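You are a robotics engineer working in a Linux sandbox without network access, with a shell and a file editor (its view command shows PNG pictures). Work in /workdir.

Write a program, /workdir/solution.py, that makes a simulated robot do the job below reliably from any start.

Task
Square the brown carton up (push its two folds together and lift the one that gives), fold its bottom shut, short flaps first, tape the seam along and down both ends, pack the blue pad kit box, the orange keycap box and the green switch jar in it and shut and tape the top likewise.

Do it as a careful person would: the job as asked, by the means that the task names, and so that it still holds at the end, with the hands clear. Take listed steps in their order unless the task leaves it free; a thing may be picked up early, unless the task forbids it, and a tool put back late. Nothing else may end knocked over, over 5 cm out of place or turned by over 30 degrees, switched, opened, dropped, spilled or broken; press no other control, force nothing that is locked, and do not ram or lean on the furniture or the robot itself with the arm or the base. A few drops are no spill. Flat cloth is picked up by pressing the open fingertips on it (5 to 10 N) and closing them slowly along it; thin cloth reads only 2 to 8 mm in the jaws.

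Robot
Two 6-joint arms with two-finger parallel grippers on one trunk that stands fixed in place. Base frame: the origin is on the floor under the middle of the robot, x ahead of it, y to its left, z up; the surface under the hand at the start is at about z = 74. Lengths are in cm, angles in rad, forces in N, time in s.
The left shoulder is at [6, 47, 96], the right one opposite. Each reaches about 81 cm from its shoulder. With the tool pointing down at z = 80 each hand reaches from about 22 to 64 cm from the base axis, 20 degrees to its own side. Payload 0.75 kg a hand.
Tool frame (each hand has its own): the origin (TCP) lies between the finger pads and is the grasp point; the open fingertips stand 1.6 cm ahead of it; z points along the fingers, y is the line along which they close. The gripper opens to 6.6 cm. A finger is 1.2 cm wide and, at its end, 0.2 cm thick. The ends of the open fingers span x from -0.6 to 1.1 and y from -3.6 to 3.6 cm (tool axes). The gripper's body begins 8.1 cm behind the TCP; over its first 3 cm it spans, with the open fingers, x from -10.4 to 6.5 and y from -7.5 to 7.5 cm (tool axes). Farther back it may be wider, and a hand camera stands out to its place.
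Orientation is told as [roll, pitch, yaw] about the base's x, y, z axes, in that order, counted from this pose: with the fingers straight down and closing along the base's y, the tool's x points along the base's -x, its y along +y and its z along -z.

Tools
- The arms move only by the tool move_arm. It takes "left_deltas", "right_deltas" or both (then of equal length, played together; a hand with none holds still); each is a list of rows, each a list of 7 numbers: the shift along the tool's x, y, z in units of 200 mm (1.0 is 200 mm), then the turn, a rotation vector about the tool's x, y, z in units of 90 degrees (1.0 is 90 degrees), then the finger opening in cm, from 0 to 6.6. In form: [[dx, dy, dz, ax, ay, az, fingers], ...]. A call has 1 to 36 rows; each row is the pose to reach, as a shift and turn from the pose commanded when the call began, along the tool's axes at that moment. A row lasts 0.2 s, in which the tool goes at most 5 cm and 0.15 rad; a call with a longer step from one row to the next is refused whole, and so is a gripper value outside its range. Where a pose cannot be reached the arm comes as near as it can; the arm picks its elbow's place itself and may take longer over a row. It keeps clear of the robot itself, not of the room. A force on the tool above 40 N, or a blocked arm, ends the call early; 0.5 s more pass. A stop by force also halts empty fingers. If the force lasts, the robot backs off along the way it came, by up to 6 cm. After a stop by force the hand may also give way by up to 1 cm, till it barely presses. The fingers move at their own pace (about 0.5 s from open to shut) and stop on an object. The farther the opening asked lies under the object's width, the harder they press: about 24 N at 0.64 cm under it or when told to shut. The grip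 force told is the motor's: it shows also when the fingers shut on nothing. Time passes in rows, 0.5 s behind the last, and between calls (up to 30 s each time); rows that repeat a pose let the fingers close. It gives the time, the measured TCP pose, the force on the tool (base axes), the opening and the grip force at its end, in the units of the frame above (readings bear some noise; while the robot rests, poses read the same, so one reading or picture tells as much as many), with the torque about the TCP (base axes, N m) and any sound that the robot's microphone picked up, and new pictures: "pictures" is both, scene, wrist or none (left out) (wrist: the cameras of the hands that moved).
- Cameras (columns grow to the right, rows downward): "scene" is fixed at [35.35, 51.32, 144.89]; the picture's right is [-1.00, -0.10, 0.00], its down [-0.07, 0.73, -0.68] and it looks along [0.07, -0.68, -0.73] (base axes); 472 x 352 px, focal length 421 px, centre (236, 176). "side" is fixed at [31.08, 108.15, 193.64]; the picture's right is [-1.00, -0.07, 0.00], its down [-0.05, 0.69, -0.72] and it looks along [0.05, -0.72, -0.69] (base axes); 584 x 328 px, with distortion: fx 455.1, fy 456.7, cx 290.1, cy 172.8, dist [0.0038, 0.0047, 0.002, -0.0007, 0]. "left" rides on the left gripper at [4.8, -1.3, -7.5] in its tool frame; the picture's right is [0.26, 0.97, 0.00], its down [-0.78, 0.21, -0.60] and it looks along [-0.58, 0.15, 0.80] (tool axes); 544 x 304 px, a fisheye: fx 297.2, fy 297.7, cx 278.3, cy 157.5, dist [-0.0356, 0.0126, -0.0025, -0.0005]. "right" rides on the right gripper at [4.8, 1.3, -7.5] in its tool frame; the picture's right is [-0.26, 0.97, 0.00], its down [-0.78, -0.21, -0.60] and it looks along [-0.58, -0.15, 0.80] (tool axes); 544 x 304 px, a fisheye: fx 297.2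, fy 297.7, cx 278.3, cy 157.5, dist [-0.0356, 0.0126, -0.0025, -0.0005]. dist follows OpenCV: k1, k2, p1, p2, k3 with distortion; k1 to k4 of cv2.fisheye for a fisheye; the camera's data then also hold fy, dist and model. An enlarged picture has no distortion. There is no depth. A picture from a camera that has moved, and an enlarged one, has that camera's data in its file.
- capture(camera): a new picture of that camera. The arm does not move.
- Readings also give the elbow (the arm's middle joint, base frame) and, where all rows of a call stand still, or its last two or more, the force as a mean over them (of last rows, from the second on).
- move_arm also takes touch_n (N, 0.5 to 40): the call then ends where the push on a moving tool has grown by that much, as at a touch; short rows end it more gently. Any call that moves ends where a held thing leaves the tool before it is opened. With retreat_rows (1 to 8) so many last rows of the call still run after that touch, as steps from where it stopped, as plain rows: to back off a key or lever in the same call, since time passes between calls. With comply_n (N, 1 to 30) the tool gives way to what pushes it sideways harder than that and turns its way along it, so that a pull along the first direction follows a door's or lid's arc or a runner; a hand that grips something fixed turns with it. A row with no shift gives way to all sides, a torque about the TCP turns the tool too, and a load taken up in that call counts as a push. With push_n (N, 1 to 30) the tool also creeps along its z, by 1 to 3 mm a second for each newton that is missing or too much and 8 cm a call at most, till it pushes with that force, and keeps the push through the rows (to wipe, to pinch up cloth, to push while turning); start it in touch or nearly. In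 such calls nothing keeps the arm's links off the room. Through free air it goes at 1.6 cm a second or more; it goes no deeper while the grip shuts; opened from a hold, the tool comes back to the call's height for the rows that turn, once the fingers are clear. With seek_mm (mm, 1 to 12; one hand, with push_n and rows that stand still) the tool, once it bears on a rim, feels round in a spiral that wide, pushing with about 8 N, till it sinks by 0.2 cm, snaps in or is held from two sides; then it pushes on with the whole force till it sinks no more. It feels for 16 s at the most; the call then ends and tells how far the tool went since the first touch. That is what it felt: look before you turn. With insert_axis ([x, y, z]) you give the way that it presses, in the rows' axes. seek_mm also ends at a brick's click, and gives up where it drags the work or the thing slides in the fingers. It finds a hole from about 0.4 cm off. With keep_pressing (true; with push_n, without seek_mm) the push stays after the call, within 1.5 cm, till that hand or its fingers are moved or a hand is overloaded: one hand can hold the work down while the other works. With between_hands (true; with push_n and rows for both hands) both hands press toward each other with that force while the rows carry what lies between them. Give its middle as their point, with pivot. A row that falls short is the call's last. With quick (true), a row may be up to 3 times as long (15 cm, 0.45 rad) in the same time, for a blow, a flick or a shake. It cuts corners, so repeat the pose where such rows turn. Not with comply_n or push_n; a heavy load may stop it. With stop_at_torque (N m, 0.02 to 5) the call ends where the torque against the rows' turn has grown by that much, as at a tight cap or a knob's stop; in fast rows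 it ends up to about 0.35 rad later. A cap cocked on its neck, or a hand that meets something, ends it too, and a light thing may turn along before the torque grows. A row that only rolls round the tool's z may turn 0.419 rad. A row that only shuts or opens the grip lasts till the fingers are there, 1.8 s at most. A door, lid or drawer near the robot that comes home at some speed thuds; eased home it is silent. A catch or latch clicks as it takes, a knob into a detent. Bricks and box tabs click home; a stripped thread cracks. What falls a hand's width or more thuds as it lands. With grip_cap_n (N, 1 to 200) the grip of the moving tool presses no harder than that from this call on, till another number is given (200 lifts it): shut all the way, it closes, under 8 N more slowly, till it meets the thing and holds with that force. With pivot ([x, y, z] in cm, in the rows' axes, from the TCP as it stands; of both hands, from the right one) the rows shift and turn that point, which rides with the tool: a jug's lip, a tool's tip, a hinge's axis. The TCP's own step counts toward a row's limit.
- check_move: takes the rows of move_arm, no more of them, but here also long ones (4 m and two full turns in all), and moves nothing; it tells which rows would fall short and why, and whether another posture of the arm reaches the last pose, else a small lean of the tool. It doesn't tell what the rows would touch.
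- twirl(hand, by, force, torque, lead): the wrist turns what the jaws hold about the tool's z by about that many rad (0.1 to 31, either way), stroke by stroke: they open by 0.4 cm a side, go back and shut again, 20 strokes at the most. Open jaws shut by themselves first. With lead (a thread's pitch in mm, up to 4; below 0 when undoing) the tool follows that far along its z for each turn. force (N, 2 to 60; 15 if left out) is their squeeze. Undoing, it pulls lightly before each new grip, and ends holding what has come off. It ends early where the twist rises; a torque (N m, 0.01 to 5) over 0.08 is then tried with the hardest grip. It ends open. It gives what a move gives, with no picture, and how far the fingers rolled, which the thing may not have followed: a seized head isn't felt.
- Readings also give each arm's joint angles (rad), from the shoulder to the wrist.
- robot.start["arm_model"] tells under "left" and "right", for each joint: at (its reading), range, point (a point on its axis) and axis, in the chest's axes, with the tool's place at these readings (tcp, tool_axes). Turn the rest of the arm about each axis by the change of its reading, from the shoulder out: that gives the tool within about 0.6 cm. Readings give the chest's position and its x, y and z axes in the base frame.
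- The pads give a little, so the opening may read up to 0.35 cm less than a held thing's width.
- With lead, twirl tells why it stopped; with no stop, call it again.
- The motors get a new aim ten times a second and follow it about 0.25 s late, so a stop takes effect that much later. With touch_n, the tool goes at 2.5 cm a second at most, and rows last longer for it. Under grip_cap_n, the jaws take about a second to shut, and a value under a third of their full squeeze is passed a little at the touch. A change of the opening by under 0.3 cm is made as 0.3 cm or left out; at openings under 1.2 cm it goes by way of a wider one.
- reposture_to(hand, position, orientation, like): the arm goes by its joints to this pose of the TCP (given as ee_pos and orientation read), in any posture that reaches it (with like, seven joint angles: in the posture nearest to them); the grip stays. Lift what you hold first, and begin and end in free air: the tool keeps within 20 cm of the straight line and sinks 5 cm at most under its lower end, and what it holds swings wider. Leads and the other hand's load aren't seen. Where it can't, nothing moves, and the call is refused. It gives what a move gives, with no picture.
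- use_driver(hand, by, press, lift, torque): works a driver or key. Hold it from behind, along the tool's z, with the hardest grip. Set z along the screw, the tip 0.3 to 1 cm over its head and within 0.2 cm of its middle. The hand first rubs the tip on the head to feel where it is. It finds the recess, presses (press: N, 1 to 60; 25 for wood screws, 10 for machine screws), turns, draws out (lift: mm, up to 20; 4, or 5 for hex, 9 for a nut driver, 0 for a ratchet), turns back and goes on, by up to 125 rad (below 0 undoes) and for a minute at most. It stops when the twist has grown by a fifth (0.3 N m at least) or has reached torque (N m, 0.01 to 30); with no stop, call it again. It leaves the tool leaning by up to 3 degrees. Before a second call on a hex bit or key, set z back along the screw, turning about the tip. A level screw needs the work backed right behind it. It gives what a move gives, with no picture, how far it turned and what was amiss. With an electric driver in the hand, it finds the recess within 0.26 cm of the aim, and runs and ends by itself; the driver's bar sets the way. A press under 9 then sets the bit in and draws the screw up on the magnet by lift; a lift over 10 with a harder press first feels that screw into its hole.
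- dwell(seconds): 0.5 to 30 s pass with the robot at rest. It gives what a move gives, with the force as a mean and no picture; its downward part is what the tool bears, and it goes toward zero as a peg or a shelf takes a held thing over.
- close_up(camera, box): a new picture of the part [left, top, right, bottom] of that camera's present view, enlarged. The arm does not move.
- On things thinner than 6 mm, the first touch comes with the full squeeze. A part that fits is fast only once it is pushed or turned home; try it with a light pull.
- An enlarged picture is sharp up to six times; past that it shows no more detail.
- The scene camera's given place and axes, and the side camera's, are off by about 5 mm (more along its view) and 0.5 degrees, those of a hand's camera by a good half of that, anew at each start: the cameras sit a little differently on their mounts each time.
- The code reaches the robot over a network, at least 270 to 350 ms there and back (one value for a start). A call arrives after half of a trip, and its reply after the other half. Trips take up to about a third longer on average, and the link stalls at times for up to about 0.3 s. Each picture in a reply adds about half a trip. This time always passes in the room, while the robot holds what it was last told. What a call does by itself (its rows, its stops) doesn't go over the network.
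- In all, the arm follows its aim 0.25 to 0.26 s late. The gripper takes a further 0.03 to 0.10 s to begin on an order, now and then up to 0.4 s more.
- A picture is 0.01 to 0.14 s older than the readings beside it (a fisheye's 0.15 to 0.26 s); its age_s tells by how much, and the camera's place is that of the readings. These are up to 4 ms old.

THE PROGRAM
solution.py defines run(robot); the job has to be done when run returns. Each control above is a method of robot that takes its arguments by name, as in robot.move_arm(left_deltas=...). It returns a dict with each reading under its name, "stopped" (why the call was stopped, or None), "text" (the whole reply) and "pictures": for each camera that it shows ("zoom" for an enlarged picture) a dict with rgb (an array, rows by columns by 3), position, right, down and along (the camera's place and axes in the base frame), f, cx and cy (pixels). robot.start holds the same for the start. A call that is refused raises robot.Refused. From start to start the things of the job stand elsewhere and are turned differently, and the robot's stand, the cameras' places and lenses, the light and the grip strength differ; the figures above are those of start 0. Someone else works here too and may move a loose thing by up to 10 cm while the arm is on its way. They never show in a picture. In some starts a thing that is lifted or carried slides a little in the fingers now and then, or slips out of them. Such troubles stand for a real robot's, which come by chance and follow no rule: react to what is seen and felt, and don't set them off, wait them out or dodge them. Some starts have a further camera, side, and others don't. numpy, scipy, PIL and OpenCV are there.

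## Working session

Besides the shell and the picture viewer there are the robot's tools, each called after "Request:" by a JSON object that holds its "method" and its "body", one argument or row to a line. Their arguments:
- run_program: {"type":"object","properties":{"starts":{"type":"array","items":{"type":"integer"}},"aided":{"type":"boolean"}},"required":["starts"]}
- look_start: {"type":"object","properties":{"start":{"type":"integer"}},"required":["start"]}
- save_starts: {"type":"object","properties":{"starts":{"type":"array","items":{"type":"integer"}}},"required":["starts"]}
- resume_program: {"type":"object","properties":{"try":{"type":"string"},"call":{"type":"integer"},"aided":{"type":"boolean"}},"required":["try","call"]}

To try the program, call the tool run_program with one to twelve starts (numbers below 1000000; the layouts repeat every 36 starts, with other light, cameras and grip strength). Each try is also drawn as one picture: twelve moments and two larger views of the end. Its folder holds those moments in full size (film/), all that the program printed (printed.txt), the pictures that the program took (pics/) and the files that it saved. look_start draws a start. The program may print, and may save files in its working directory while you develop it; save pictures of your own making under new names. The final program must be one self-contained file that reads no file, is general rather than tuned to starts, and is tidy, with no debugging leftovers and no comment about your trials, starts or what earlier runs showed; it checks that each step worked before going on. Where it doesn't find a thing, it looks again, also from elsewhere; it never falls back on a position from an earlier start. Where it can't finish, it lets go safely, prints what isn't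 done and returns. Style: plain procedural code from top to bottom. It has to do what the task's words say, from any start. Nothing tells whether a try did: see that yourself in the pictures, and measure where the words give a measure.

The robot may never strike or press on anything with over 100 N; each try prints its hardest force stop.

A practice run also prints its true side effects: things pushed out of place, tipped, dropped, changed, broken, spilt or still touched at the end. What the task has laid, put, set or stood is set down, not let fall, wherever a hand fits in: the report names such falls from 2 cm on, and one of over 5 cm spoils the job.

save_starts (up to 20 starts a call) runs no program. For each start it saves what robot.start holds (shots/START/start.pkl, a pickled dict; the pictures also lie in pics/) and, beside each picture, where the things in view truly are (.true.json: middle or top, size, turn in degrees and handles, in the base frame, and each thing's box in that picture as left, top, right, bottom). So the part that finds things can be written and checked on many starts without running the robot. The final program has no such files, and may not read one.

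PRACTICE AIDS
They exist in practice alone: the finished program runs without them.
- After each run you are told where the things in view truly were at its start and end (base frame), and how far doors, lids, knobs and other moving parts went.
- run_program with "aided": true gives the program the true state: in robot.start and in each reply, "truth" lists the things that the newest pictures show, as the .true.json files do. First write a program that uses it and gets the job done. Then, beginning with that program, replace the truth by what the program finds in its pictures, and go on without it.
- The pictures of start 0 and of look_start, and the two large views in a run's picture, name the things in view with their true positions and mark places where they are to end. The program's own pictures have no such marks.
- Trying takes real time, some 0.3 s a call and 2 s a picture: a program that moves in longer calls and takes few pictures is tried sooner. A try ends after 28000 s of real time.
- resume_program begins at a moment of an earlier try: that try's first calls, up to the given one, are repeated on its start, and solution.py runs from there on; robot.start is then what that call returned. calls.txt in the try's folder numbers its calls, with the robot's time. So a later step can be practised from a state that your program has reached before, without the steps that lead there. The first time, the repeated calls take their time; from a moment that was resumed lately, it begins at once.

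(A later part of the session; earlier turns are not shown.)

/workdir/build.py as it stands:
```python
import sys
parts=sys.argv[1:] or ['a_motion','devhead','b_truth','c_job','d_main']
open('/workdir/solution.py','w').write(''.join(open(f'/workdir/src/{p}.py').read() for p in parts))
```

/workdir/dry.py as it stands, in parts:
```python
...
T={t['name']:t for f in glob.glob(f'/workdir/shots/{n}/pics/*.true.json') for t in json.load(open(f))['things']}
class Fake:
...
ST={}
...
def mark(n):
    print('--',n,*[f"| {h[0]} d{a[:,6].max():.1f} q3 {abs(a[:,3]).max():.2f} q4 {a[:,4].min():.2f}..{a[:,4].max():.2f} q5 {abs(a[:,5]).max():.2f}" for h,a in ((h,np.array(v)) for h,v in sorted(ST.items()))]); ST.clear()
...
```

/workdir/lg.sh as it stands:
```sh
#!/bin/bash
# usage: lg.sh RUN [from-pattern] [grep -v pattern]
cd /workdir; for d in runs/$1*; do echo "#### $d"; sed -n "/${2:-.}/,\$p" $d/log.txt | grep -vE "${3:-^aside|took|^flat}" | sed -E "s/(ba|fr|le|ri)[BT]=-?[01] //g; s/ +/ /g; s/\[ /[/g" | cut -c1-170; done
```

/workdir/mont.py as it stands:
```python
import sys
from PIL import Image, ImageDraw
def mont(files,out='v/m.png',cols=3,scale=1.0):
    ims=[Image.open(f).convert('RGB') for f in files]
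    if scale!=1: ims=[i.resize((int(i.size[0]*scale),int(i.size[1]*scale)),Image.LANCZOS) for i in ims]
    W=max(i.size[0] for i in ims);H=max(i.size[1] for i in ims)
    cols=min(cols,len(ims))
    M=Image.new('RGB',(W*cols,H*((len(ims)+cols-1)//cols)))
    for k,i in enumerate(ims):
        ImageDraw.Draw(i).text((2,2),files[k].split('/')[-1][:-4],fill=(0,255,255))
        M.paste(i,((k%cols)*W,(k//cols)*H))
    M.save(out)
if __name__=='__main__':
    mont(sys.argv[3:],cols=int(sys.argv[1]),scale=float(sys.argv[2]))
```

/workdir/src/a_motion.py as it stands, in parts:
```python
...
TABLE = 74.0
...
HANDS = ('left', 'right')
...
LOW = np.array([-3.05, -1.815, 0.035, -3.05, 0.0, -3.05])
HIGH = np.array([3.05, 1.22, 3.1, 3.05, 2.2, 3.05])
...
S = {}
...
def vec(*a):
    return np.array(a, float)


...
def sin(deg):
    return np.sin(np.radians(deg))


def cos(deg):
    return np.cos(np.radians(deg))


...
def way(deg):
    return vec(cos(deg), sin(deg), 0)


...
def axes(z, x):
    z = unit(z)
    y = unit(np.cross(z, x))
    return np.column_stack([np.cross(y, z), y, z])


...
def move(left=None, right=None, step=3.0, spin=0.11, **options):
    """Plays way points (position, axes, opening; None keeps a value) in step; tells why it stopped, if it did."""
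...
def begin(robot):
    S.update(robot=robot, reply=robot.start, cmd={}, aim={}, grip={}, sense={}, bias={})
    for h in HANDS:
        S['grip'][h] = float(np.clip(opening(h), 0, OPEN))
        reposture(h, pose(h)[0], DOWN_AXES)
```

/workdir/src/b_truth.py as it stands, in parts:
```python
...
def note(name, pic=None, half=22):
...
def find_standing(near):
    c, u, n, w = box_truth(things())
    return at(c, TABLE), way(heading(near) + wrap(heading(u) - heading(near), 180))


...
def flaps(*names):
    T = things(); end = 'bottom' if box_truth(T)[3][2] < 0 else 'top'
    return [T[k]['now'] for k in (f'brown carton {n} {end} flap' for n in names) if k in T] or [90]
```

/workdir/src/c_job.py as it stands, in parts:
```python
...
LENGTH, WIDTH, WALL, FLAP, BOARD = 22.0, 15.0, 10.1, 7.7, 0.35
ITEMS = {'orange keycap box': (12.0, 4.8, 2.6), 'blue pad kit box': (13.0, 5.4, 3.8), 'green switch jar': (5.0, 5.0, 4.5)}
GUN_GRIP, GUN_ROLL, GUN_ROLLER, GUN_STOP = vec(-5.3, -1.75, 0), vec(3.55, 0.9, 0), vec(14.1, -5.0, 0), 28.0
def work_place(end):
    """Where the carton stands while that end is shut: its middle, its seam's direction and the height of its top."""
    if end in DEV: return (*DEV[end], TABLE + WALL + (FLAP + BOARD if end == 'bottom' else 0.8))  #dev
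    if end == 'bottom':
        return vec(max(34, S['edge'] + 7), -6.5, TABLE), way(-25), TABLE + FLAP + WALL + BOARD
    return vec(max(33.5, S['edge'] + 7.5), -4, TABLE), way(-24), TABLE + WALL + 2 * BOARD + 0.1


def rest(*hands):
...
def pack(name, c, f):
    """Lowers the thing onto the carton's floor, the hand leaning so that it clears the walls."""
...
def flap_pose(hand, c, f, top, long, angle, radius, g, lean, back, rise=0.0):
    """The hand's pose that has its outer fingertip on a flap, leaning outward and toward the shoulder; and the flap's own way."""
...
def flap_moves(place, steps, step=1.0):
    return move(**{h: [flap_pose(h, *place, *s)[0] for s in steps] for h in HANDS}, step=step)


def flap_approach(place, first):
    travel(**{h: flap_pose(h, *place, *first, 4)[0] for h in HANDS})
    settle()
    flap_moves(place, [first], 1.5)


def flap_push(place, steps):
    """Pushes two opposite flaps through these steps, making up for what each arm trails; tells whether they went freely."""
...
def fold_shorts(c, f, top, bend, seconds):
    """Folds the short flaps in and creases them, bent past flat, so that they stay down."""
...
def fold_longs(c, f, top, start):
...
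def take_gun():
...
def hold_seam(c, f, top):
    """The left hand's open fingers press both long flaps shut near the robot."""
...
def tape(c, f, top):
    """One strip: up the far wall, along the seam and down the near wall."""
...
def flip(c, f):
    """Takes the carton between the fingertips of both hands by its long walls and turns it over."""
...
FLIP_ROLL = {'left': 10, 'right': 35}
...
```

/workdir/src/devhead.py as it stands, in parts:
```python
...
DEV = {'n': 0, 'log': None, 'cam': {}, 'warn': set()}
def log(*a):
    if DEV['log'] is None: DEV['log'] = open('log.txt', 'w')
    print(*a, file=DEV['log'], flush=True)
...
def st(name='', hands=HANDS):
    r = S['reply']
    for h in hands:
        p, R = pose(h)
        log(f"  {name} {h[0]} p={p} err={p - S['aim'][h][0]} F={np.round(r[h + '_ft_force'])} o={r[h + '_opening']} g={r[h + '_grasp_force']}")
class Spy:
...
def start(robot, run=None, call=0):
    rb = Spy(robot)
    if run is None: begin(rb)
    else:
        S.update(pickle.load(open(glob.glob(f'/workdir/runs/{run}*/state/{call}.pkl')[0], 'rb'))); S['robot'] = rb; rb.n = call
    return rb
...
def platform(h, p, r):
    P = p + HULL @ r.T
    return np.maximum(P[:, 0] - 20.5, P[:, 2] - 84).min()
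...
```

```bash
cd /workdir && python3 build.py && cat > scan.py <<'EOF'
import sys; sys.argv=['x','6']
from dry import *
M.log=lambda *a:None; M.mark=lambda n:None
PL={}
l1=M.lead
def lead2(h,p,r):
    PL.setdefault(h,[]).append(platform(h,p,r)); return l1(h,p,r)
M.lead=lead2
def nominal():
    gun = axes(vec(cos(GUN_STOP), 0, -sin(GUN_STOP)), vec(sin(GUN_STOP), 0, cos(GUN_STOP))).T
    S['gun'] = (gun @ (GUN_ROLLER - GUN_GRIP), gun)
def ev(fn):
    ST.clear(); PL.clear()
    try: fn()
    except Exception as e: return 'EXC'+str(e)[:20]
    out=[]
    for h,v in sorted(ST.items()):
        a=np.array(v); m=np.minimum(a[:,:6]-LOW,HIGH-a[:,:6]).min(0); s=''
        if a[:,6].max()>58.6: s+=f'd{a[:,6].max():.1f}'
        for i in range(6):
            if m[i]<0.08: s+=f'q{i}:{m[i]:.2f}'
        if min(PL[h])<0.5: s+=f'b{min(PL[h]):.1f}'
        if s: out.append(h[0].upper()+s)
    return ','.join(out) or 'ok'
def trial(c,az,end,edge):
    S['edge']=edge; begin(Spy(Fake())); rest(*HANDS); f=way(az); nominal()
    DEV[end]=(c,f); top=work_place(end)[2]
    o=[ev(lambda:fold_shorts(c,f,top,165 if end=='bottom' else 140,1)),ev(lambda:fold_longs(c,f,top,0 if end=='bottom' else -30))]
    rest('right'); o.append(ev(lambda:hold_seam(c,f,top))); take_gun(); nominal(); o.append(ev(lambda:tape(c,f,top)))
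    rest(*HANDS)
    if end=='top':
        for n in ITEMS:
            T[n]['centre']=[36,20,75]; T[n]['yaw']=10
            o.append(ev(lambda:pack(n,c,f)))
    return ' | '.join(o)
if __name__=='__main__':
    for x in (34,36,38,40):
        for y in (-8,-6,-4,-2):
            for az in (-15,-20,-25):
                print('bottom',x,y,az,trial(vec(x,y,74),az,'bottom',23))
EOF
time python3 scan.py
```

```text
bottom 34 -8 -15 ok | ok | ok | ok
bottom 34 -8 -20 ok | ok | ok | ok
bottom 34 -8 -25 ok | Ld59.4 | Ld59.0 | ok
bottom 34 -6 -15 ok | ok | ok | ok
bottom 34 -6 -20 ok | ok | ok | ok
bottom 34 -6 -25 ok | ok | ok | ok
bottom 34 -4 -15 ok | ok | ok | ok
bottom 34 -4 -20 ok | ok | ok | ok
bottom 34 -4 -25 ok | ok | ok | Rd58.9
bottom 34 -2 -15 ok | ok | ok | ok
bottom 34 -2 -20 ok | ok | ok | ok
bottom 34 -2 -25 ok | ok | ok | Rd60.7
bottom 36 -8 -15 ok | ok | Ld58.8 | ok
bottom 36 -8 -20 ok | Ld59.4 | Ld59.2 | ok
bottom 36 -8 -25 ok | Ld59.5 | Ld59.1 | ok
bottom 36 -6 -15 ok | ok | ok | ok
bottom 36 -6 -20 ok | ok | ok | ok
bottom 36 -6 -25 ok | Ld59.2 | Ld58.8 | ok
bottom 36 -4 -15 ok | ok | ok | Rd58.6
bottom 36 -4 -20 ok | ok | ok | ok
bottom 36 -4 -25 ok | ok | ok | ok
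bottom 36 -2 -15 Rd59.0 | ok | ok | Rd59.7
bottom 36 -2 -20 ok | ok | ok | Rd59.0
bottom 36 -2 -25 ok | ok | ok | Rd60.2
bottom 38 -8 -15 ok | Ld59.5 | Ld59.5 | ok
bottom 38 -8 -20 ok | Ld59.6 | Ld59.4 | ok
bottom 38 -8 -25 ok | Ld59.6 | Ld59.3 | ok
bottom 38 -6 -15 ok | ok | ok | Rd58.8
bottom 38 -6 -20 ok | Ld59.3 | Ld59.0 | ok
bottom 38 -6 -25 ok | Ld59.4 | Ld59.0 | ok
bottom 38 -4 -15 Rd59.3 | Rd58.9 | ok | Rd59.8
bottom 38 -4 -20 ok | ok | ok | Rd59.0
bottom 38 -4 -25 ok | Ld59.3 | Ld58.7 | ok
bottom 38 -2 -15 Rd59.8 | Rd59.4 | ok | Rd60.9
bottom 38 -2 -20 Rd59.1 | Rd58.7 | ok | Rd60.1
bottom 38 -2 -25 ok | ok | ok | Rd59.9
bottom 40 -8 -15 Rd58.8 | Ld59.7 | Ld60.0 | Rd59.0
bottom 40 -8 -20 ok | Ld59.7 | Ld59.6 | ok
bottom 40 -8 -25 ok | Ld59.7 | Ld59.5 | ok
bottom 40 -6 -15 Rd59.8 | Ld59.5,Rd59.4 | Ld59.3 | Rd60.0
bottom 40 -6 -20 ok | Ld59.5 | Ld59.2 | Rd59.2
bottom 40 -6 -25 ok | Ld59.5 | Ld59.2 | ok
bottom 40 -4 -15 Rd59.5 | Rd59.1 | ok | Rd61.0
bottom 40 -4 -20 Rd59.5 | Ld59.4,Rd59.1 | Ld58.9 | Rd60.3
bottom 40 -4 -25 ok | Ld59.5 | Ld58.9 | Rd59.5
bottom 40 -2 -15 Rd59.9 | Rd59.6 | ok | Rd62.1
bottom 40 -2 -20 Rd59.9 | Rd59.6 | ok | Rd61.3
bottom 40 -2 -25 Rd59.3 | Ld59.4,Rd58.9 | Ld58.8 | Rd60.6
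real	0m14.847s
user	0m14.942s
sys	0m0.039s
```

```bash
cd /workdir && cat > /tmp/s2.py <<'EOF'
import sys; sys.path.insert(0,'/workdir')
from scan import *
for x in (34,36):
    for y in (-8,-6,-4):
        for az in (0,-5,-10):
            print('bottom',x,y,az,trial(vec(x,y,74),az,'bottom',23))
for x in (33,35,37,40):
    for y in (-6,-4,-2,0):
        for az in (-5,-12,-20):
            print('top',x,y,az,trial(vec(x,y,74),az,'top',23))
EOF
time python3 /tmp/s2.py
```

```text
bottom 34 -8 0 ok | ok | Ld60.6 | Ld59.2
bottom 34 -8 -5 ok | ok | Ld60.5 | ok
bottom 34 -8 -10 ok | ok | Ld59.4 | ok
bottom 34 -6 0 Rd59.0 | ok | Ld59.9 | Rd58.8
bottom 34 -6 -5 ok | ok | Ld58.8 | ok
bottom 34 -6 -10 ok | ok | ok | ok
bottom 34 -4 0 Rd59.6 | Rd59.2 | ok | Rd59.9
bottom 34 -4 -5 Rd58.9 | ok | ok | Rd59.0
bottom 34 -4 -10 ok | ok | ok | ok
bottom 36 -8 0 Rd59.4 | Rd58.9 | Ld60.7 | Ld59.7,Rd58.9
bottom 36 -8 -5 ok | ok | Ld60.6 | ok
bottom 36 -8 -10 ok | ok | Ld59.9 | ok
bottom 36 -6 0 Rd59.9 | Rd59.5 | Ld60.4 | Rd60.0
bottom 36 -6 -5 Rd59.2 | Rd58.8 | Ld59.2 | Rd59.1
bottom 36 -6 -10 ok | ok | ok | ok
bottom 36 -4 0 Rd59.9 | Rd59.5 | Ld58.6 | Rd61.0
bottom 36 -4 -5 Rd59.7 | Rd59.4 | ok | Rd60.2
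bottom 36 -4 -10 Rd59.1 | Rd58.7 | ok | Rd59.4
top 33 -6 -5 ok | ok | ok | ok | Ld61.9 | Ld62.6q1:-0.12 | Ld61.7q1:0.05
top 33 -6 -12 ok | ok | ok | ok | Ld61.7 | Ld62.4q1:-0.12 | Ld61.4q1:0.04
top 33 -6 -20 ok | ok | ok | ok | Ld61.5 | Ld62.2q1:-0.00 | Ld61.1q1:0.04
top 33 -4 -5 ok | ok | ok | ok | Ld60.2 | Ld60.9 | Ld60.0
top 33 -4 -12 ok | ok | ok | ok | Ld60.0 | Ld60.7 | Ld60.0
top 33 -4 -20 ok | ok | ok | ok | Ld59.8 | Ld60.5 | Ld59.6
top 33 -2 -5 Rd59.4 | Rd58.8 | ok | ok | ok | Ld59.2 | ok
top 33 -2 -12 ok | ok | ok | ok | ok | Ld59.0 | ok
top 33 -2 -20 ok | ok | ok | ok | ok | Ld58.8 | ok
top 33 0 -5 Rd60.6 | Rd60.4 | ok | ok | ok | ok | ok
top 33 0 -12 Rd58.9 | ok | ok | ok | ok | ok | ok
top 33 0 -20 ok | ok | ok | ok | ok | ok | ok
top 35 -6 -5 ok | ok | ok | ok | Ld62.7 | Ld63.4q1:-0.12 | Ld62.5q1:-0.11
top 35 -6 -12 ok | ok | ok | ok | Ld62.5 | Ld63.2q1:-0.12 | Ld62.2q1:-0.11
top 35 -6 -20 ok | ok | ok | ok | Ld62.4 | Ld63.0q1:-0.12 | Ld61.9q1:-0.11
top 35 -4 -5 Rd59.6 | Rd59.1 | ok | ok | Ld61.0 | Ld61.7q1:0.01 | Ld60.8
top 35 -4 -12 ok | ok | ok | ok | Ld60.9 | Ld61.6q1:0.05 | Ld60.5
top 35 -4 -20 ok | ok | ok | ok | Ld60.7 | Ld61.4 | Ld60.2
top 35 -2 -5 Rd60.8 | Rd60.5 | ok | ok | Ld59.4 | Ld60.1 | Ld59.1
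top 35 -2 -12 Rd59.0 | ok | ok | ok | Ld59.2 | Ld59.9 | Ld58.8
top 35 -2 -20 ok | ok | ok | ok | Ld59.1 | Ld59.7 | ok
top 35 0 -5 Rd62.0 | Rd61.3 | ok | ok | ok | ok | ok
top 35 0 -12 Rd60.2 | Rd59.8 | ok | ok | ok | ok | ok
top 35 0 -20 ok | ok | ok | ok | ok | ok | ok
top 37 -6 -5 Rd60.0 | Rd59.5 | ok | ok | Ld63.6q1:0.04 | Ld64.3q1:-0.12 | Ld63.3q1:-0.11
top 37 -6 -12 ok | ok | ok | ok | Ld63.4q1:0.06 | Ld64.1q1:-0.12 | Ld63.0q1:-0.11
top 37 -6 -20 ok | Ld58.7 | ok | ok | Ld63.3q1:0.06 | Ld63.9q1:-0.12 | Ld62.7q1:-0.11
top 37 -4 -5 Rd61.0 | Rd60.7 | ok | ok | Ld61.9 | Ld62.7q1:-0.12 | Ld61.7q1:0.02
top 37 -4 -12 Rd59.3 | Rd58.8 | ok | ok | Ld61.8 | Ld62.5q1:-0.10 | Ld61.4q1:0.02
top 37 -4 -20 ok | ok | ok | ok | Ld61.6 | Ld62.3q1:0.00 | Ld61.1q1:0.01
top 37 -2 -5 Rd62.2 | Rd61.4 | ok | ok | Ld60.3 | Ld61.0 | Ld60.0
top 37 -2 -12 Rd60.4 | Rd60.1 | ok | ok | Ld60.2 | Ld60.8 | Ld60.0
top 37 -2 -20 ok | ok | ok | ok | Ld60.0 | Ld60.6 | Ld60.0
top 37 0 -5 Rd62.1 | Rd61.4 | ok | Rd59.4 | Ld58.7 | Ld59.4 | ok
top 37 0 -12 Rd61.6 | Rd61.1 | ok | ok | ok | Ld59.2 | ok
top 37 0 -20 Rd59.6 | Rd59.0 | ok | ok | ok | Ld59.1 | ok
top 40 -6 -5 Rd62.2 | Rd61.5 | ok | ok | Ld65.0q1:-0.05 | Ld65.7q1:-0.12 | Ld64.7q1:-0.11
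top 40 -6 -12 Rd60.5 | Ld58.8,Rd60.2 | ok | ok | Ld64.9q1:-0.04 | Ld65.5q1:-0.12 | Ld64.4q1:-0.11
top 40 -6 -20 ok | Ld60.6 | Ld60.4 | ok | Ld64.7q1:-0.05 | Ld65.3q1:-0.12 | Ld64.1q1:-0.11
top 40 -4 -5 Rd62.1 | Rd61.4 | ok | Rd59.0 | Ld63.4q1:0.06 | Ld64.1q1:-0.12 | Ld63.1q1:-0.11
top 40 -4 -12 Rd61.5 | Rd61.0 | ok | ok | Ld63.3q1:0.06 | Ld63.9q1:-0.12 | Ld62.8q1:-0.11
top 40 -4 -20 Rd59.5 | Ld59.4,Rd59.0 | Ld59.0 | ok | Ld63.1q1:0.06 | Ld63.7q1:-0.12 | Ld62.5q1:-0.11
top 40 -2 -5 Rd62.0 | Rd61.4 | ok | Rd60.1 | Ld61.8 | Ld62.5q1:-0.12 | Ld61.5q1:0.02
top 40 -2 -12 Rd62.0 | Rd61.3 | ok | Rd58.9 | Ld61.7 | Ld62.3q1:-0.03 | Ld61.2q1:0.02
top 40 -2 -20 Rd60.6 | Rd60.4 | ok | ok | Ld61.5 | Ld62.1q1:0.03 | Ld60.9q1:0.02
top 40 0 -5 Rd61.9 | Rd61.3 | ok | Rd61.3 | Ld60.3 | Ld61.0 | Ld60.0
top 40 0 -12 Rd61.8 | Rd61.2 | ok | Rd60.1 | Ld60.1 | Ld60.8 | Ld60.0
top 40 0 -20 Rd61.7 | Rd61.1 | ok | Rd58.7 | Ld60.0 | Ld60.6 | Ld60.0
real	0m26.525s
user	0m26.639s
sys	0m0.048s
```

```bash
cd /workdir && cat > /tmp/s3.py <<'EOF'
import sys; sys.path.insert(0,'/workdir')
from scan import *
def tf(c,az,c2,az2,rl,rr):
    S['edge']=23; begin(Spy(Fake())); rest(*HANDS); DEV['top']=(c2,way(az2)); M.FLIP_ROLL.update(left=rl,right=rr)
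    return ev(lambda:flip(c,way(az)))
for c,az in (((34.3,-4.8),-25),((35,-6),-15),((36,-5),-18),((36,-6),-12)):
  for c2,az2 in (((35,0),-20),((35,0),-12),((34,-1),-12)):
    print(c,az,c2,az2,[ (rl,rr,tf(vec(*c,74),az,vec(*c2,74),az2,rl,rr)) for rl,rr in ((10,35),(0,0),(10,-20),(10,60))])
EOF
time python3 /tmp/s3.py
```

```text
(34.3, -4.8) -25 (35, 0) -20 [(10, 35, 'Rb-1.2'), (0, 0, 'Rb-4.7'), (10, -20, 'Rb-4.4'), (10, 60, 'Rb-1.9')]
(34.3, -4.8) -25 (35, 0) -12 [(10, 35, 'Rb-1.2'), (0, 0, 'Rb-2.3'), (10, -20, 'Rb-2.4'), (10, 60, 'Rq5:0.05b-1.9')]
(34.3, -4.8) -25 (34, -1) -12 [(10, 35, 'Rb-1.2'), (0, 0, 'Rb-3.3'), (10, -20, 'Rb-3.3'), (10, 60, 'Rq5:0.06b-1.9')]
(35, -6) -15 (35, 0) -20 [(10, 35, 'Rb-0.5'), (0, 0, 'Rb-4.7'), (10, -20, 'Rb-4.4'), (10, 60, 'Rb-0.7')]
(35, -6) -15 (35, 0) -12 [(10, 35, 'ok'), (0, 0, 'Rb-2.3'), (10, -20, 'Rb-2.4'), (10, 60, 'Rq5:0.05')]
(35, -6) -15 (34, -1) -12 [(10, 35, 'ok'), (0, 0, 'Rb-3.3'), (10, -20, 'Rb-3.3'), (10, 60, 'Rq5:0.06')]
(36, -5) -18 (35, 0) -20 [(10, 35, 'Rb-0.5'), (0, 0, 'Rb-4.7'), (10, -20, 'Rb-4.4'), (10, 60, 'Rb-0.7')]
(36, -5) -18 (35, 0) -12 [(10, 35, 'ok'), (0, 0, 'Rb-2.3'), (10, -20, 'Rb-2.4'), (10, 60, 'Rq5:0.05')]
(36, -5) -18 (34, -1) -12 [(10, 35, 'ok'), (0, 0, 'Rb-3.3'), (10, -20, 'Rb-3.3'), (10, 60, 'Rq5:0.06')]
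(36, -6) -12 (35, 0) -20 [(10, 35, 'Rb-0.5'), (0, 0, 'Rb-4.7'), (10, -20, 'Rb-4.4'), (10, 60, 'Rb-0.7')]
(36, -6) -12 (35, 0) -12 [(10, 35, 'ok'), (0, 0, 'Rb-2.3'), (10, -20, 'Rb-2.4'), (10, 60, 'Rq5:0.05')]
(36, -6) -12 (34, -1) -12 [(10, 35, 'ok'), (0, 0, 'Rb-3.3'), (10, -20, 'Rb-3.3'), (10, 60, 'Rq5:0.06')]
real	0m6.564s
user	0m6.637s
sys	0m0.067s
```

```bash
cd /workdir && python3 - <<'EOF'
import re
s=open('src/c_job.py').read()
s=s.replace("return vec(max(34, S['edge'] + 7), -6.5, TABLE), way(-25), TABLE + FLAP + WALL + BOARD","return vec(max(35, S['edge'] + 7.5), -6, TABLE), way(-14), TABLE + FLAP + WALL + BOARD")
s=s.replace("return vec(max(33.5, S['edge'] + 7.5), -4, TABLE), way(-24), TABLE + WALL + 2 * BOARD + 0.1","return vec(max(34.5, S['edge'] + 7.5), -1, TABLE), way(-14), TABLE + WALL + 2 * BOARD + 0.1")
open('src/c_job.py','w').write(s)
EOF
python3 build.py && python3 dry.py 12 2>&1 | tail -40 && python3 dry.py 14 2>&1 | tail -30
```

```text
-- standing | l d43.2 q3 0.88 q4 0.98..1.62 q5 0.24 | r d54.3 q3 1.74 q4 0.94..1.57 q5 1.13
-- shorts | l d52.2 q3 0.20 q4 0.96..1.59 q5 0.75 | r d56.3 q3 0.45 q4 1.25..1.56 q5 1.03
-- longs | l d56.1 q3 0.45 q4 1.10..1.38 q5 0.64 | r d55.8 q3 0.43 q4 0.88..1.46 q5 0.91
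-- hold | l d57.0 q3 0.41 q4 1.15..1.45 q5 1.18 | r d43.7 q3 0.29 q4 1.04..1.63 q5 0.84
-- hover | r d57.1 q3 0.36 q4 0.60..1.60 q5 2.99
-- mid | r d56.3 q3 0.16 q4 0.99..1.33 q5 0.75
-- taped | l d54.3 q3 0.92 q4 0.70..1.24 q5 1.17 | r d54.9 q3 1.18 q4 1.15..1.52 q5 0.72
None
-- closed | l d50.3 q3 0.77 q4 0.98..1.62 q5 0.24 | r d54.0 q3 0.40 q4 0.60..1.63 q5 2.99
-- flipped | l d45.9 q3 1.88 q4 1.34..1.61 q5 2.49 | r d40.2 q3 2.53 q4 1.22..1.62 q5 2.52
-- spread | l d55.9 q3 1.68 q4 1.17..1.62 q5 2.65 | r d45.9 q3 2.31 q4 1.00..1.63 q5 2.72
  LIMIT 148 left ['far'] [37.7  0.8 97.2] [0.96, 0.83, 0.55, 0.01, 1.74, 0.39] 59.6
  LIMIT 149 left ['far'] [32.4 -4.6 94.9] [1.09, 0.98, 0.35, 0.02, 1.79, 0.85] 60.4
  LIMIT 152 left ['far'] [32.9 -6.7 87.2] [1.08, 0.99, 0.59, 0.07, 1.48, 0.83] 59.4
  LIMIT 153 left ['far'] [34.4 -3.7 95.9] [1.05, 1.04, 0.21, 0.02, 1.88, 0.84] 61.1
  LIMIT 158 left ['far'] [34.8  0.4 99.2] [1.02, 0.81, 0.52, -0.02, 1.82, 0.81] 59.8
  LIMIT 159 left ['far'] [32.3 -3.5 95.3] [1.1, 1.05, 0.21, -0.03, 1.92, 0.85] 60.6
  LIMIT 159 left [1, 'far'] [33.4 -4.4 87.2] [1.11, 1.19, 0.21, -0.09, 1.84, 0.85] 61.2
  LIMIT 160 left [1, 'far'] [33.7 -3.2 79.5] [1.12, 1.32, 0.21, -0.17, 1.81, 0.86] 61.3
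  LIMIT 161 left [1, 'far'] [33.7 -3.2 78.4] [1.12, 1.34, 0.21, -0.17, 1.79, 0.86] 61.3
  LIMIT 162 left [1, 'far'] [33.7 -3.2 79.9] [1.12, 1.32, 0.21, -0.17, 1.82, 0.85] 61.4
  LIMIT 162 left ['far'] [33.3 -4.9 89.6] [1.1, 1.15, 0.21, -0.05, 1.85, 0.85] 61.3
  LIMIT 163 left ['far'] [33.3 -2.2 95.6] [1.07, 0.89, 0.5, -0.02, 1.77, 0.71] 59.9
  LIMIT 168 left ['far'] [36.1 -1.9 99.7] [1.08, 0.78, 0.59, -0.16, 1.64, -1.84] 59.4
  LIMIT 169 left ['far'] [36.5 -5.5 96.2] [1.11, 0.98, 0.32, -0.2, 1.66, -2.31] 60.5
  LIMIT 169 left [1, 'far'] [39.3 -7.1 85.2] [1.08, 1.18, 0.3, -0.19, 1.48, -2.31] 60.5
  LIMIT 170 left [1, 'far'] [40.4 -7.4 80. ] [1.06, 1.31, 0.21, -0.19, 1.44, -2.31] 60.8
  LIMIT 171 left [1, 'far'] [40.4 -7.4 78.9] [1.06, 1.33, 0.21, -0.19, 1.42, -2.31] 60.7
  LIMIT 172 left [1, 'far'] [40.4 -7.4 80.5] [1.06, 1.31, 0.21, -0.19, 1.45, -2.31] 60.8
  LIMIT 172 left ['far'] [38.7 -6.9 87. ] [1.09, 1.12, 0.36, -0.2, 1.49, -2.3] 60.4
-- packed | l d63.2 q3 0.20 q4 0.60..1.93 q5 2.33 | r d49.3 q3 0.20 q4 1.42..1.63 q5 1.22
  LIMIT 173 left ['far'] [35.9 -6.4 97.8] [1.11, 1.02, 0.21, -0.17, 1.73, -2.2] 61.2
-- shorts | l d61.2 q3 0.24 q4 0.74..1.73 q5 2.20 | r d56.3 q3 0.48 q4 1.06..1.59 q5 0.82
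-- longs | l d56.1 q3 0.50 q4 1.01..1.36 q5 0.65 | r d55.6 q3 0.49 q4 0.62..1.45 q5 0.91
-- hold | l d55.8 q3 0.46 q4 0.98..1.34 q5 1.27 | r d43.7 q3 0.29 q4 1.04..1.63 q5 0.84
-- hover | r d53.0 q3 0.36 q4 0.60..1.60 q5 2.99
-- mid | r d52.2 q3 0.19 q4 0.77..1.07 q5 0.79
-- taped | l d52.4 q3 1.11 q4 0.52..1.06 q5 1.26 | r d50.0 q3 1.24 q4 0.91..1.43 q5 0.90
None
-- closed | l d50.3 q3 0.87 q4 0.86..1.62 q5 0.24 | r d48.9 q3 0.40 q4 0.60..1.63 q5 2.99
  LIMIT 148 left ['far'] [39.5  2.  97.1] [0.93, 0.84, 0.54, 0.01, 1.74, 0.75] 59.7
  LIMIT 149 left ['far'] [32.8 -4.4 94.8] [1.08, 0.99, 0.33, 0.02, 1.79, 0.84] 60.4
  LIMIT 152 left ['far'] [33.4 -6.7 87.2] [1.07, 1.01, 0.55, 0.08, 1.5, 0.83] 59.6
  LIMIT 153 left ['far'] [35.2 -3.4 95.8] [1.04, 1.04, 0.21, 0.02, 1.88, 0.82] 61.2
  LIMIT 158 left ['far'] [35.9  0.9 98.9] [1.0, 0.83, 0.51, -0.02, 1.82, 0.79] 59.8
  LIMIT 159 left ['far'] [32.8 -3.4 95.2] [1.09, 1.05, 0.21, -0.03, 1.91, 0.84] 60.7
  LIMIT 159 left [1, 'far'] [33.9 -4.4 87.2] [1.1, 1.19, 0.21, -0.09, 1.84, 0.84] 61.4
  LIMIT 160 left [1, 'far'] [34.2 -3.2 79.5] [1.12, 1.32, 0.21, -0.17, 1.81, 0.85] 61.6
  LIMIT 161 left [1, 'far'] [34.2 -3.2 78.4] [1.12, 1.34, 0.21, -0.17, 1.79, 0.85] 61.5
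  LIMIT 162 left [1, 'far'] [34.2 -3.2 79.9] [1.12, 1.32, 0.21, -0.17, 1.82, 0.85] 61.6
  LIMIT 162 left ['far'] [33.8 -4.9 89.6] [1.1, 1.15, 0.21, -0.05, 1.85, 0.84] 61.5
  LIMIT 163 left ['far'] [34.8 -3.9 96.7] [1.06, 1.03, 0.21, -0.02, 1.92, 0.91] 62.4
  LIMIT 168 left ['far'] [44.1  4.3 98.2] [0.88, 0.8, 0.6, -0.12, 1.64, -0.54] 59.4
  LIMIT 169 left ['far'] [39.2 -2.5 97.7] [1.04, 0.94, 0.35, -0.18, 1.7, -1.8] 60.4
  LIMIT 170 left ['far'] [37.  -5.3 96.2] [1.1, 1.0, 0.3, -0.2, 1.67, -2.32] 60.5
  LIMIT 170 left [1, 'far'] [39.  -6.9 87.6] [1.08, 1.19, 0.21, -0.19, 1.57, -2.32] 60.6
  LIMIT 171 left [1, 'far'] [40.9 -7.4 80. ] [1.06, 1.32, 0.21, -0.19, 1.44, -2.32] 61.0
  LIMIT 172 left [1, 'far'] [40.9 -7.4 78.9] [1.06, 1.33, 0.21, -0.19, 1.42, -2.32] 61.0
  LIMIT 173 left [1, 'far'] [40.9 -7.4 80.5] [1.06, 1.31, 0.21, -0.19, 1.45, -2.32] 61.1
  LIMIT 173 left ['far'] [38.7 -6.8 88.5] [1.09, 1.15, 0.25, -0.19, 1.56, -2.32] 60.6
-- packed | l d63.4 q3 0.20 q4 0.65..1.93 q5 2.33 | r d49.6 q3 0.20 q4 1.42..1.63 q5 1.21
  LIMIT 174 left ['far'] [36.4 -6.3 97.8] [1.11, 1.02, 0.21, -0.16, 1.72, -2.21] 61.3
-- shorts | l d61.3 q3 0.24 q4 0.75..1.72 q5 2.21 | r d56.7 q3 0.48 q4 1.07..1.59 q5 0.82
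-- longs | l d56.4 q3 0.50 q4 1.02..1.37 q5 0.67 | r d55.9 q3 0.49 q4 0.63..1.46 q5 0.90
-- hold | l d56.2 q3 0.45 q4 0.99..1.35 q5 1.24 | r d43.9 q3 0.30 q4 1.04..1.63 q5 0.83
-- hover | r d53.3 q3 0.36 q4 0.73..1.60 q5 2.98
-- mid | r d52.5 q3 0.19 q4 0.78..1.07 q5 0.80
-- taped | l d53.0 q3 1.11 q4 0.53..1.06 q5 1.22 | r d50.2 q3 1.24 q4 0.91..1.42 q5 0.90
None
-- closed | l d50.6 q3 0.87 q4 0.86..1.62 q5 0.24 | r d51.8 q3 0.40 q4 0.73..1.63 q5 2.98
```

```bash
cd /workdir && cat > src/t_x.py <<'EOF'


def run(robot):
    robot = start(robot, '043_start12', 244)
    S['edge'] = 23
    _, f, top = work_place('bottom')
    for bend in (140, 150, 158):
        c, f = find_standing(f)
        DEV['flaps'] = False
        fold_shorts(c, f, top, bend, 1)
        note('shorts %d' % bend); mark('shorts')
        c, f = find_standing(f)
        place = (c, f, top, True)
        flap_approach(place, (-18, 6.5, 4.5, 28, 0))
        DEV['flaps'] = True
        ok = flap_push(place, [(5, 6.5, 4.5, 30, 0), (18, 6.4, 4.5, 33, 0), (24, 6.4, 4.5, 35, 0), (30, 6.3, 4.2, 38, 0), (36, 6.3, 4.2, 40, 0), (44, 6.2, 3.8, 45, 0)])
        note('pushed', True, 16)
        a = min(flaps('front', 'back'))
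        flap_moves(place, [(5, 6.5, 4.5, 30, 0), (-18, 6.5, 4.5, 28, 0), (-18, 6.5, 4.5, 28, 0, 6)], 1.5)
        note('back')
        if a > 33:
            break
EOF
python3 build.py a_motion devhead b_truth c_job t_x
```

```text
(no output)
```

Request:
{"method": "resume_program", "body": {
  "try": "043_start12",
  "call": 244,
  "aided": true
}}

```text
start 12: the program ran to its end; ended at 491 s after 166 calls; force stops 0; side effects: none; picture: runs/055_start12/film.png
truly, at the start (base frame, cm): brown carton middle [43.1, -11.8, 74.2], turned -73.0 degrees; blue pad kit box middle [31.2, 10.4, 75.9], turned -75.0 degrees; brown carton inside top [38.8, -13.1, 81.8], turned -73.0 degrees; orange keycap box middle [42.0, 14.3, 75.3], turned -89.0 degrees; green switch jar middle [55.4, 6.4, 76.2], turned -58.0 degrees; brown carton back wall middle [47.4, -26.2, 75.1], turned to 178.0 degrees (shut 90.0, open 0.0); brown carton back bottom flap middle [38.9, -28.7, 75.1], turned to 0.0 degrees (shut 90.0, open 0.0); brown carton right wall middle [48.4, -29.6, 74.4], turned to 2.0 degrees (shut 90.0, open 0.0); brown carton right bottom flap middle [40.3, -32.0, 74.4], turned to -0.0 degrees (shut 90.0, open 0.0); brown carton back top flap middle [55.9, -23.6, 75.1], turned to 0.0 degrees (shut 90.0, open 0.0); brown carton right top flap middle [56.5, -27.1, 74.4], turned to -0.0 degrees (shut 90.0, open 0.0); brown carton front bottom flap middle [34.6, -14.4, 74.2], turned to 0.0 degrees (shut 90.0, open 0.0); brown carton left wall middle [42.1, -8.5, 74.8], turned to 2.0 degrees (shut 90.0, open 0.0); brown carton left bottom flap middle [34.0, -10.9, 74.8], turned to 0.0 degrees (shut 90.0, open 0.0); brown carton front top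 flap middle [51.6, -9.3, 74.2], turned to 0.0 degrees (shut 90.0, open 0.0); brown carton left top flap middle [50.2, -6.0, 74.8], turned to 0.0 degrees (shut 90.0, open 0.0)
truly, at the end (base frame, cm): brown carton middle [41.6, 12.0, 86.6], turned 150.0 degrees; blue pad kit box middle [31.7, 22.7, 75.9], turned 0.0 degrees; brown carton inside top [37.8, 5.4, 91.1], turned 150.0 degrees; orange keycap box middle [48.0, 20.0, 75.3], turned -45.0 degrees; green switch jar middle [54.0, 25.4, 76.3], turned -46.0 degrees; brown carton back bottom flap middle [33.9, -1.2, 95.5], turned to 1.2 degrees (shut 90.0, open 0.0); brown carton front bottom flap middle [41.6, 12.0, 95.5], turned to 0.3 degrees (shut 90.0, open 0.0); brown carton right bottom flap middle [31.2, 9.2, 92.7], turned to 69.4 degrees (shut 90.0, open 0.0); brown carton left bottom flap middle [44.1, 1.7, 91.4], turned to 88.2 degrees (shut 90.0, open 0.0); brown carton back wall middle [33.9, -1.2, 86.6], turned to 90.3 degrees (shut 90.0, open 0.0); brown carton left wall middle [47.4, -0.2, 86.6], turned to 89.7 degrees (shut 90.0, open 0.0); brown carton right wall middle [28.1, 11.0, 86.6], turned to 89.7 degrees (shut 90.0, open 0.0); brown carton back top flap middle [33.9, -1.3, 77.8], turned to -0.4 degrees (shut 90.0, open 0.0); brown carton front top flap middle [41.6, 12.0, 77.8], turned to 1.4 degrees (shut 90.0, open 0.0); brown carton left top flap middle [47.4, -0.2, 78.2], turned to 0.3 degrees (shut 90.0, open 0.0); brown carton right top flap middle [28.1, 11.0, 78.2], turned to -0.1 degrees (shut 90.0, open 0.0)
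truly, parts that move: brown carton back wall turns from 90 (shut) to 0 (open) degrees: 178 at the start, 47.6 to 178 on the way, 90.3 at the end; brown carton back bottom flap turns from 90 (shut) to 0 (open) degrees: 0 at the start, -4.4 to 10.7 on the way, 1.2 at the end; brown carton right wall turns from 90 (shut) to 0 (open) degrees: 2 at the start, 2 to 132.4 on the way, 89.7 at the end; brown carton right bottom flap turns from 90 (shut) to 0 (open) degrees: -0 at the start, -0 to 120.2 on the way, 69.4 at the end; brown carton back top flap turns from 90 (shut) to 0 (open) degrees: 0 at the start, -10 to 1.4 on the way, -0.4 at the end; brown carton right top flap turns from 90 (shut) to 0 (open) degrees: -0 at the start, -0.1 to -0 on the way, -0.1 at the end; brown carton front bottom flap turns from 90 (shut) to 0 (open) degrees: 0 at the start, -3.4 to 10.8 on the way, 0.3 at the end; brown carton left wall turns from 90 (shut) to 0 (open) degrees: 2 at the start, 2 to 132.4 on the way, 89.7 at the end
```

```bash
cd /workdir && ./lg.sh 055 . "^  -?[0-9]+ [lr] p" ; python3 mont.py 3 0.7 runs/055_start12/s*.png
```

```text
#### runs/055_start12
 over l p=[26.9 -2.7 91. ] err=[1.2 -0.1 1. ] F=[-0. 6. 1.] o=0.0 g=23.4
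 over r p=[40.1 -7.5 90.3] err=[-1. 1. 0.3] F=[-10. -8. 2.] o=0.0 g=22.4
over: t=324 c=[33.9 -5.5 86.6] az=155 w=[-0. -0. -1.] frT=3 leB=126 leW=87 riB=120 
shorts 140: t=331 c=[33.9 -5.8 86.6] az=154 w=[-0. -0. -1.] leB=73 leW=87 riB=70 
== shorts call 267 t=331
5: t=344 c=[34.1 -5.7 86.6] az=153 w=[-0. -0. -1.] baB=3 frB=4 leB=73 leW=88 riB=70 
18: t=346 c=[34.6 -5.1 86.6] az=150 w=[-0. -0. -1.] baB=8 frB=8 frT=3 leB=73 leW=90 riB=70 
24: t=349 c=[34.9 -4.9 86.6] az=149 w=[-0. -0. -1.] baB=9 frB=8 frT=4 leB=73 leW=90 riB=70 
30: t=352 c=[35.7 -3.9 86.5] az=148 w=[-0. -0. -1.] baB=9 baT=-8 frB=8 frT=11 leB=73 leW=90 riB=71 
36: t=354 c=[36.2 -3.6 86.5] az=146 w=[-0. -0. -1.] baB=9 baT=-10 frB=8 frT=14 leB=73 leW=90 riB=71 
44: t=357 c=[36.7 -2.7 86.8] az=143 w=[-0. -0. -1.] baB=8 frB=7 frT=8 leB=73 leW=90 riB=70 
pushed: t=357 c=[36.7 -2.8 86.8] az=143 w=[-0. -0. -1.] baB=8 frB=7 frT=9 leB=73 leW=90 riB=70 
back: t=364 c=[36.7 -2.8 86.6] az=148 w=[-0. -0. -1.] leB=73 leW=88 riB=70 
 over l p=[35.6 4.4 91.5] err=[6.6 2.7 2. ] F=[11. -11. 18.] o=0.0 g=25.4
 over r p=[42.9 -5.9 90. ] err=[-1.4 1.3 0.5] F=[-15. -7. 4.] o=0.0 g=24.3
over: t=388 c=[35.9 -0.4 86.6] az=147 w=[-0. -0. -1.] baB=-3 frB=6 frT=5 leB=148 leW=92 riB=89 
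shorts 150: t=395 c=[35.8 -1.1 86.6] az=147 w=[-0. -0. -1.] leB=87 leW=92 riB=70 
== shorts call 322 t=395
5: t=408 c=[36. -0.7 86.6] az=149 w=[-0. -0. -1.] leB=87 leW=90 riB=70 
18: t=411 c=[36.8 0.5 86.6] az=151 w=[-0. -0. -1.] leB=87 leW=88 riB=70 
24: t=414 c=[37. 0.7 86.6] az=150 w=[-0. -0. -1.] baB=6 frB=5 leB=87 leW=89 riB=70 
30: t=416 c=[37.2 1. 86.6] az=149 w=[-0. -0. -1.] baB=8 frB=7 frT=2 leB=87 leW=90 riB=70 
36: t=418 c=[37.3 1.3 86.6] az=148 w=[-0. -0. -1.] baB=9 frB=6 frT=4 leB=87 leW=90 riB=70 
44: t=420 c=[37.6 1.8 86.6] az=147 w=[-0. -0. -1.] baB=10 frB=5 frT=5 leB=87 leW=91 riB=70 
pushed: t=420 c=[37.6 1.8 86.6] az=147 w=[-0. -0. -1.] baB=10 frB=5 frT=5 leB=87 leW=91 riB=70 
back: t=427 c=[37.5 1.2 86.6] az=149 w=[-0. -0. -1.] leB=87 leW=90 riB=70 
 over l p=[35.5 8.2 91.4] err=[6.2 2.5 2.2] F=[13. -13. 18.] o=0.0 g=24.8
 over r p=[43.5 -1.4 90.5] err=[-2.1 2.1 1.3] F=[-15. -6. 7.] o=0.0 g=25.6
over: t=452 c=[36. 3.9 86.6] az=147 w=[-0. -0. -1.] baB=-4 frB=11 frT=11 leB=147 leW=92 riB=89 
shorts 158: t=458 c=[36.1 3. 86.6] az=148 w=[-0. -0. -1.] leB=89 leW=91 riB=70 
== shorts call 377 t=458
5: t=471 c=[36.3 3.4 86.6] az=150 w=[-0. -0. -1.] leB=89 leW=89 riB=70 
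18: t=474 c=[37.1 4.7 86.6] az=151 w=[-0. -0. -1.] leB=88 leW=88 riB=70 
24: t=476 c=[37.2 4.8 86.6] az=150 w=[-0. -0. -1.] baB=6 frB=5 leB=88 leW=89 riB=70 
30: t=479 c=[37.4 5.1 86.6] az=149 w=[-0. -0. -1.] baB=9 frB=6 frT=3 leB=88 leW=90 riB=70 
36: t=481 c=[37.6 5.4 86.6] az=149 w=[-0. -0. -1.] baB=10 frB=6 frT=5 leB=88 leW=91 riB=70 
44: t=483 c=[37.8 5.9 86.6] az=148 w=[-0. -0. -1.] baB=11 frB=5 frT=7 leB=88 leW=91 riB=70 
pushed: t=483 c=[37.8 5.9 86.6] az=148 w=[-0. -0. -1.] baB=11 frB=5 frT=7 leB=88 leW=91 riB=70 
back: t=490 c=[37.7 5.4 86.6] az=150 w=[-0. -0. -1.] leB=88 leW=90 riB=69 
```

View /workdir/v/m.png

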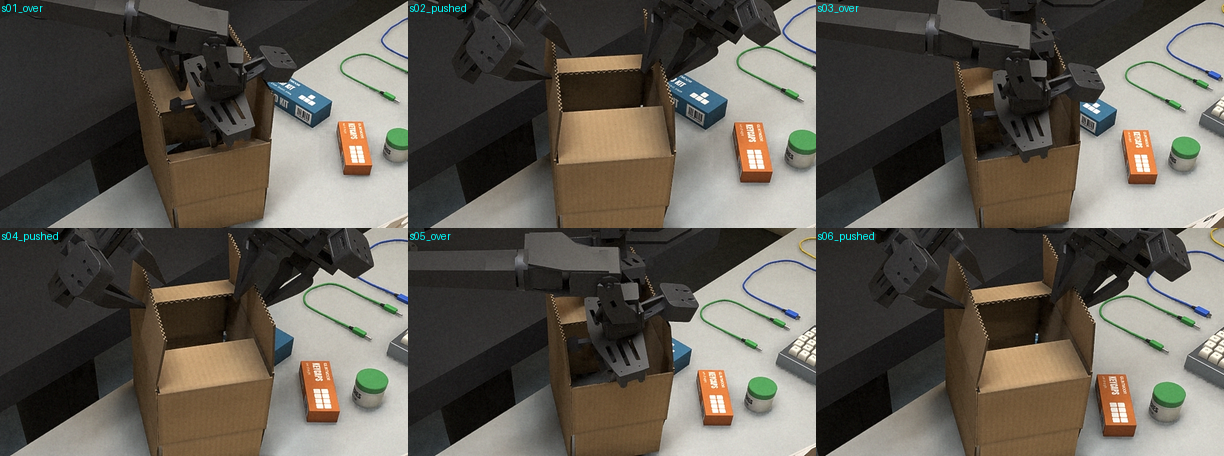

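```bash
cd /workdir && cat > src/t_x.py <<'EOF'


def run(robot):
    robot = start(robot, '043_start12', 244)
    S['edge'] = 23
    _, f, top = work_place('bottom')
    c, f = find_standing(f)
    place = (c, f, top, False)
    flap_approach(place, (-20, 6.5, 5, 6, 24))
    flap_push(place, [(5, 6.5, 4, 14, 24), (18, 6.4, 4, 17, 23), (32, 6.3, 4, 20, 22), (52, 6.1, 4, 26, 16),
                             (72, 5.8, 4, 30, 10), (86, 5.4, 3.5, 30, 8), (90, 4.5, 0, 22, 8)])
    mark('flat')
    for goal in (130, 136, 140):
        bend = {'left': 125, 'right': 125}
        for _ in range(12):
            move(**{h: flap_pose(h, *place, bend[h], 4.3, 0, 11, 5)[0] for h in HANDS}, step=1)
            le, ri = flaps('left', 'right')
            for h, a in (('left', ri), ('right', le)):
                bend[h] += np.clip(0.8 * (goal - a), 0, 10) if goal - a > 0.7 else 0
            if min(le, ri) > goal - 0.7: break
        note('over'); log(bend)
        flap_moves(place, [(120, 4.3, 0, 12, 5), (90, 4.5, 0, 12, 8), (60, 5, 0, 12, 14), (60, 5, 0, 12, 26, 8)], 2)
        note('shorts %d' % goal); mark('shorts')
        c, f = find_standing(f)
        place = (c, f, top, True)
        flap_approach(place, (-18, 6.5, 4.5, 28, 0))
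        for s in [(5, 6.5, 4.5, 30, 0), (18, 6.4, 4.5, 33, 0), (30, 6.3, 4.2, 38, 0), (40, 6.3, 4.0, 42, 0), (50, 6.2, 3.6, 47, 0), (58, 6, 3, 50, 0)]:
            flap_moves(place, [s]); note(s[0]); st(s[0])
            a = min(flaps('front', 'back'))
            if s[0] - a > 26: break
        flap_moves(place, [(5, 6.5, 4.5, 30, 0), (-18, 6.5, 4.5, 28, 0), (-18, 6.5, 4.5, 28, 0, 6)], 1.5)
        note('back')
        if a > 36:
            break
        c, f = find_standing(f)
        place = (c, f, top, False)
        flap_approach(place, (60, 4.5, 0, 15, 20))
        flap_moves(place, [(90, 4.4, 0, 14, 8)])
EOF
python3 build.py a_motion devhead b_truth c_job t_x
```

```text
(no output)
```

Request:
{"method": "resume_program", "body": {
  "try": "043_start12",
  "call": 244,
  "aided": true
}}

```text
start 12: the program ran to its end; ended at 424 s after 126 calls; force stops 0; side effects: none; picture: runs/056_start12/film.png
truly, at the start (base frame, cm): brown carton middle [43.1, -11.8, 74.2], turned -73.0 degrees; blue pad kit box middle [31.2, 10.4, 75.9], turned -75.0 degrees; brown carton inside top [38.8, -13.1, 81.8], turned -73.0 degrees; orange keycap box middle [42.0, 14.3, 75.3], turned -89.0 degrees; green switch jar middle [55.4, 6.4, 76.2], turned -58.0 degrees; brown carton back wall middle [47.4, -26.2, 75.1], turned to 178.0 degrees (shut 90.0, open 0.0); brown carton back bottom flap middle [38.9, -28.7, 75.1], turned to 0.0 degrees (shut 90.0, open 0.0); brown carton right wall middle [48.4, -29.6, 74.4], turned to 2.0 degrees (shut 90.0, open 0.0); brown carton right bottom flap middle [40.3, -32.0, 74.4], turned to -0.0 degrees (shut 90.0, open 0.0); brown carton back top flap middle [55.9, -23.6, 75.1], turned to 0.0 degrees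 (shut 90.0, open 0.0); brown carton right top flap middle [56.5, -27.1, 74.4], turned to -0.0 degrees (shut 90.0, open 0.0); brown carton front bottom flap middle [34.6, -14.4, 74.2], turned to 0.0 degrees (shut 90.0, open 0.0); brown carton left wall middle [42.1, -8.5, 74.8], turned to 2.0 degrees (shut 90.0, open 0.0); brown carton left bottom flap middle [34.0, -10.9, 74.8], turned to 0.0 degrees (shut 90.0, open 0.0); brown carton front top flap middle [51.6, -9.3, 74.2], turned to 0.0 degrees (shut 90.0, open 0.0); brown carton left top flap middle [50.2, -6.0, 74.8], turned to 0.0 degrees (shut 90.0, open 0.0)
truly, at the end (base frame, cm): brown carton middle [36.4, 0.2, 86.6], turned 156.0 degrees; blue pad kit box middle [31.7, 22.7, 75.9], turned 0.0 degrees; brown carton inside top [33.3, -6.8, 91.1], turned 156.0 degrees; orange keycap box middle [48.0, 20.0, 75.3], turned -45.0 degrees; green switch jar middle [54.0, 25.4, 76.3], turned -46.0 degrees; brown carton front bottom flap middle [35.8, -1.1, 95.2], turned to 23.2 degrees (shut 90.0, open 0.0); brown carton back bottom flap middle [31.0, -11.9, 94.9], turned to 33.4 degrees (shut 90.0, open 0.0); brown carton left bottom flap middle [40.0, -9.8, 91.7], turned to 84.9 degrees (shut 90.0, open 0.0); brown carton right bottom flap middle [26.5, -3.8, 91.6], turned to 85.2 degrees (shut 90.0, open 0.0); brown carton back wall middle [30.2, -13.8, 86.6], turned to 90.2 degrees (shut 90.0, open 0.0); brown carton left wall middle [43.5, -11.3, 86.6], turned to 89.8 degrees (shut 90.0, open 0.0); brown carton right wall middle [23.0, -2.3, 86.6], turned to 89.8 degrees (shut 90.0, open 0.0); brown carton front top flap middle [36.4, 0.3, 77.8], turned to -0.7 degrees (shut 90.0, open 0.0); brown carton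 back top flap middle [30.2, -13.7, 77.8], turned to 2.0 degrees (shut 90.0, open 0.0); brown carton left top flap middle [43.5, -11.3, 78.2], turned to 0.3 degrees (shut 90.0, open 0.0); brown carton right top flap middle [23.0, -2.3, 78.2], turned to -0.1 degrees (shut 90.0, open 0.0)
truly, parts that move: brown carton back wall turns from 90 (shut) to 0 (open) degrees: 178 at the start, 90.1 to 178 on the way, 90.2 at the end; brown carton back bottom flap turns from 90 (shut) to 0 (open) degrees: 0 at the start, -2.3 to 62.3 on the way, 33.4 at the end; brown carton right wall turns from 90 (shut) to 0 (open) degrees: 2 at the start, 2 to 89.9 on the way, 89.8 at the end; brown carton right bottom flap turns from 90 (shut) to 0 (open) degrees: -0 at the start, -0 to 136 on the way, 85.2 at the end; brown carton back top flap turns from 90 (shut) to 0 (open) degrees: 0 at the start, -2.9 to 2 on the way, 2 at the end; brown carton right top flap turns from 90 (shut) to 0 (open) degrees: -0 at the start, -0.1 to -0 on the way, -0.1 at the end; brown carton front bottom flap turns from 90 (shut) to 0 (open) degrees: 0 at the start, -4.3 to 46.4 on the way, 23.2 at the end; brown carton left wall turns from 90 (shut) to 0 (open) degrees: 2 at the start, 2 to 89.9 on the way, 89.8 at the end
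```

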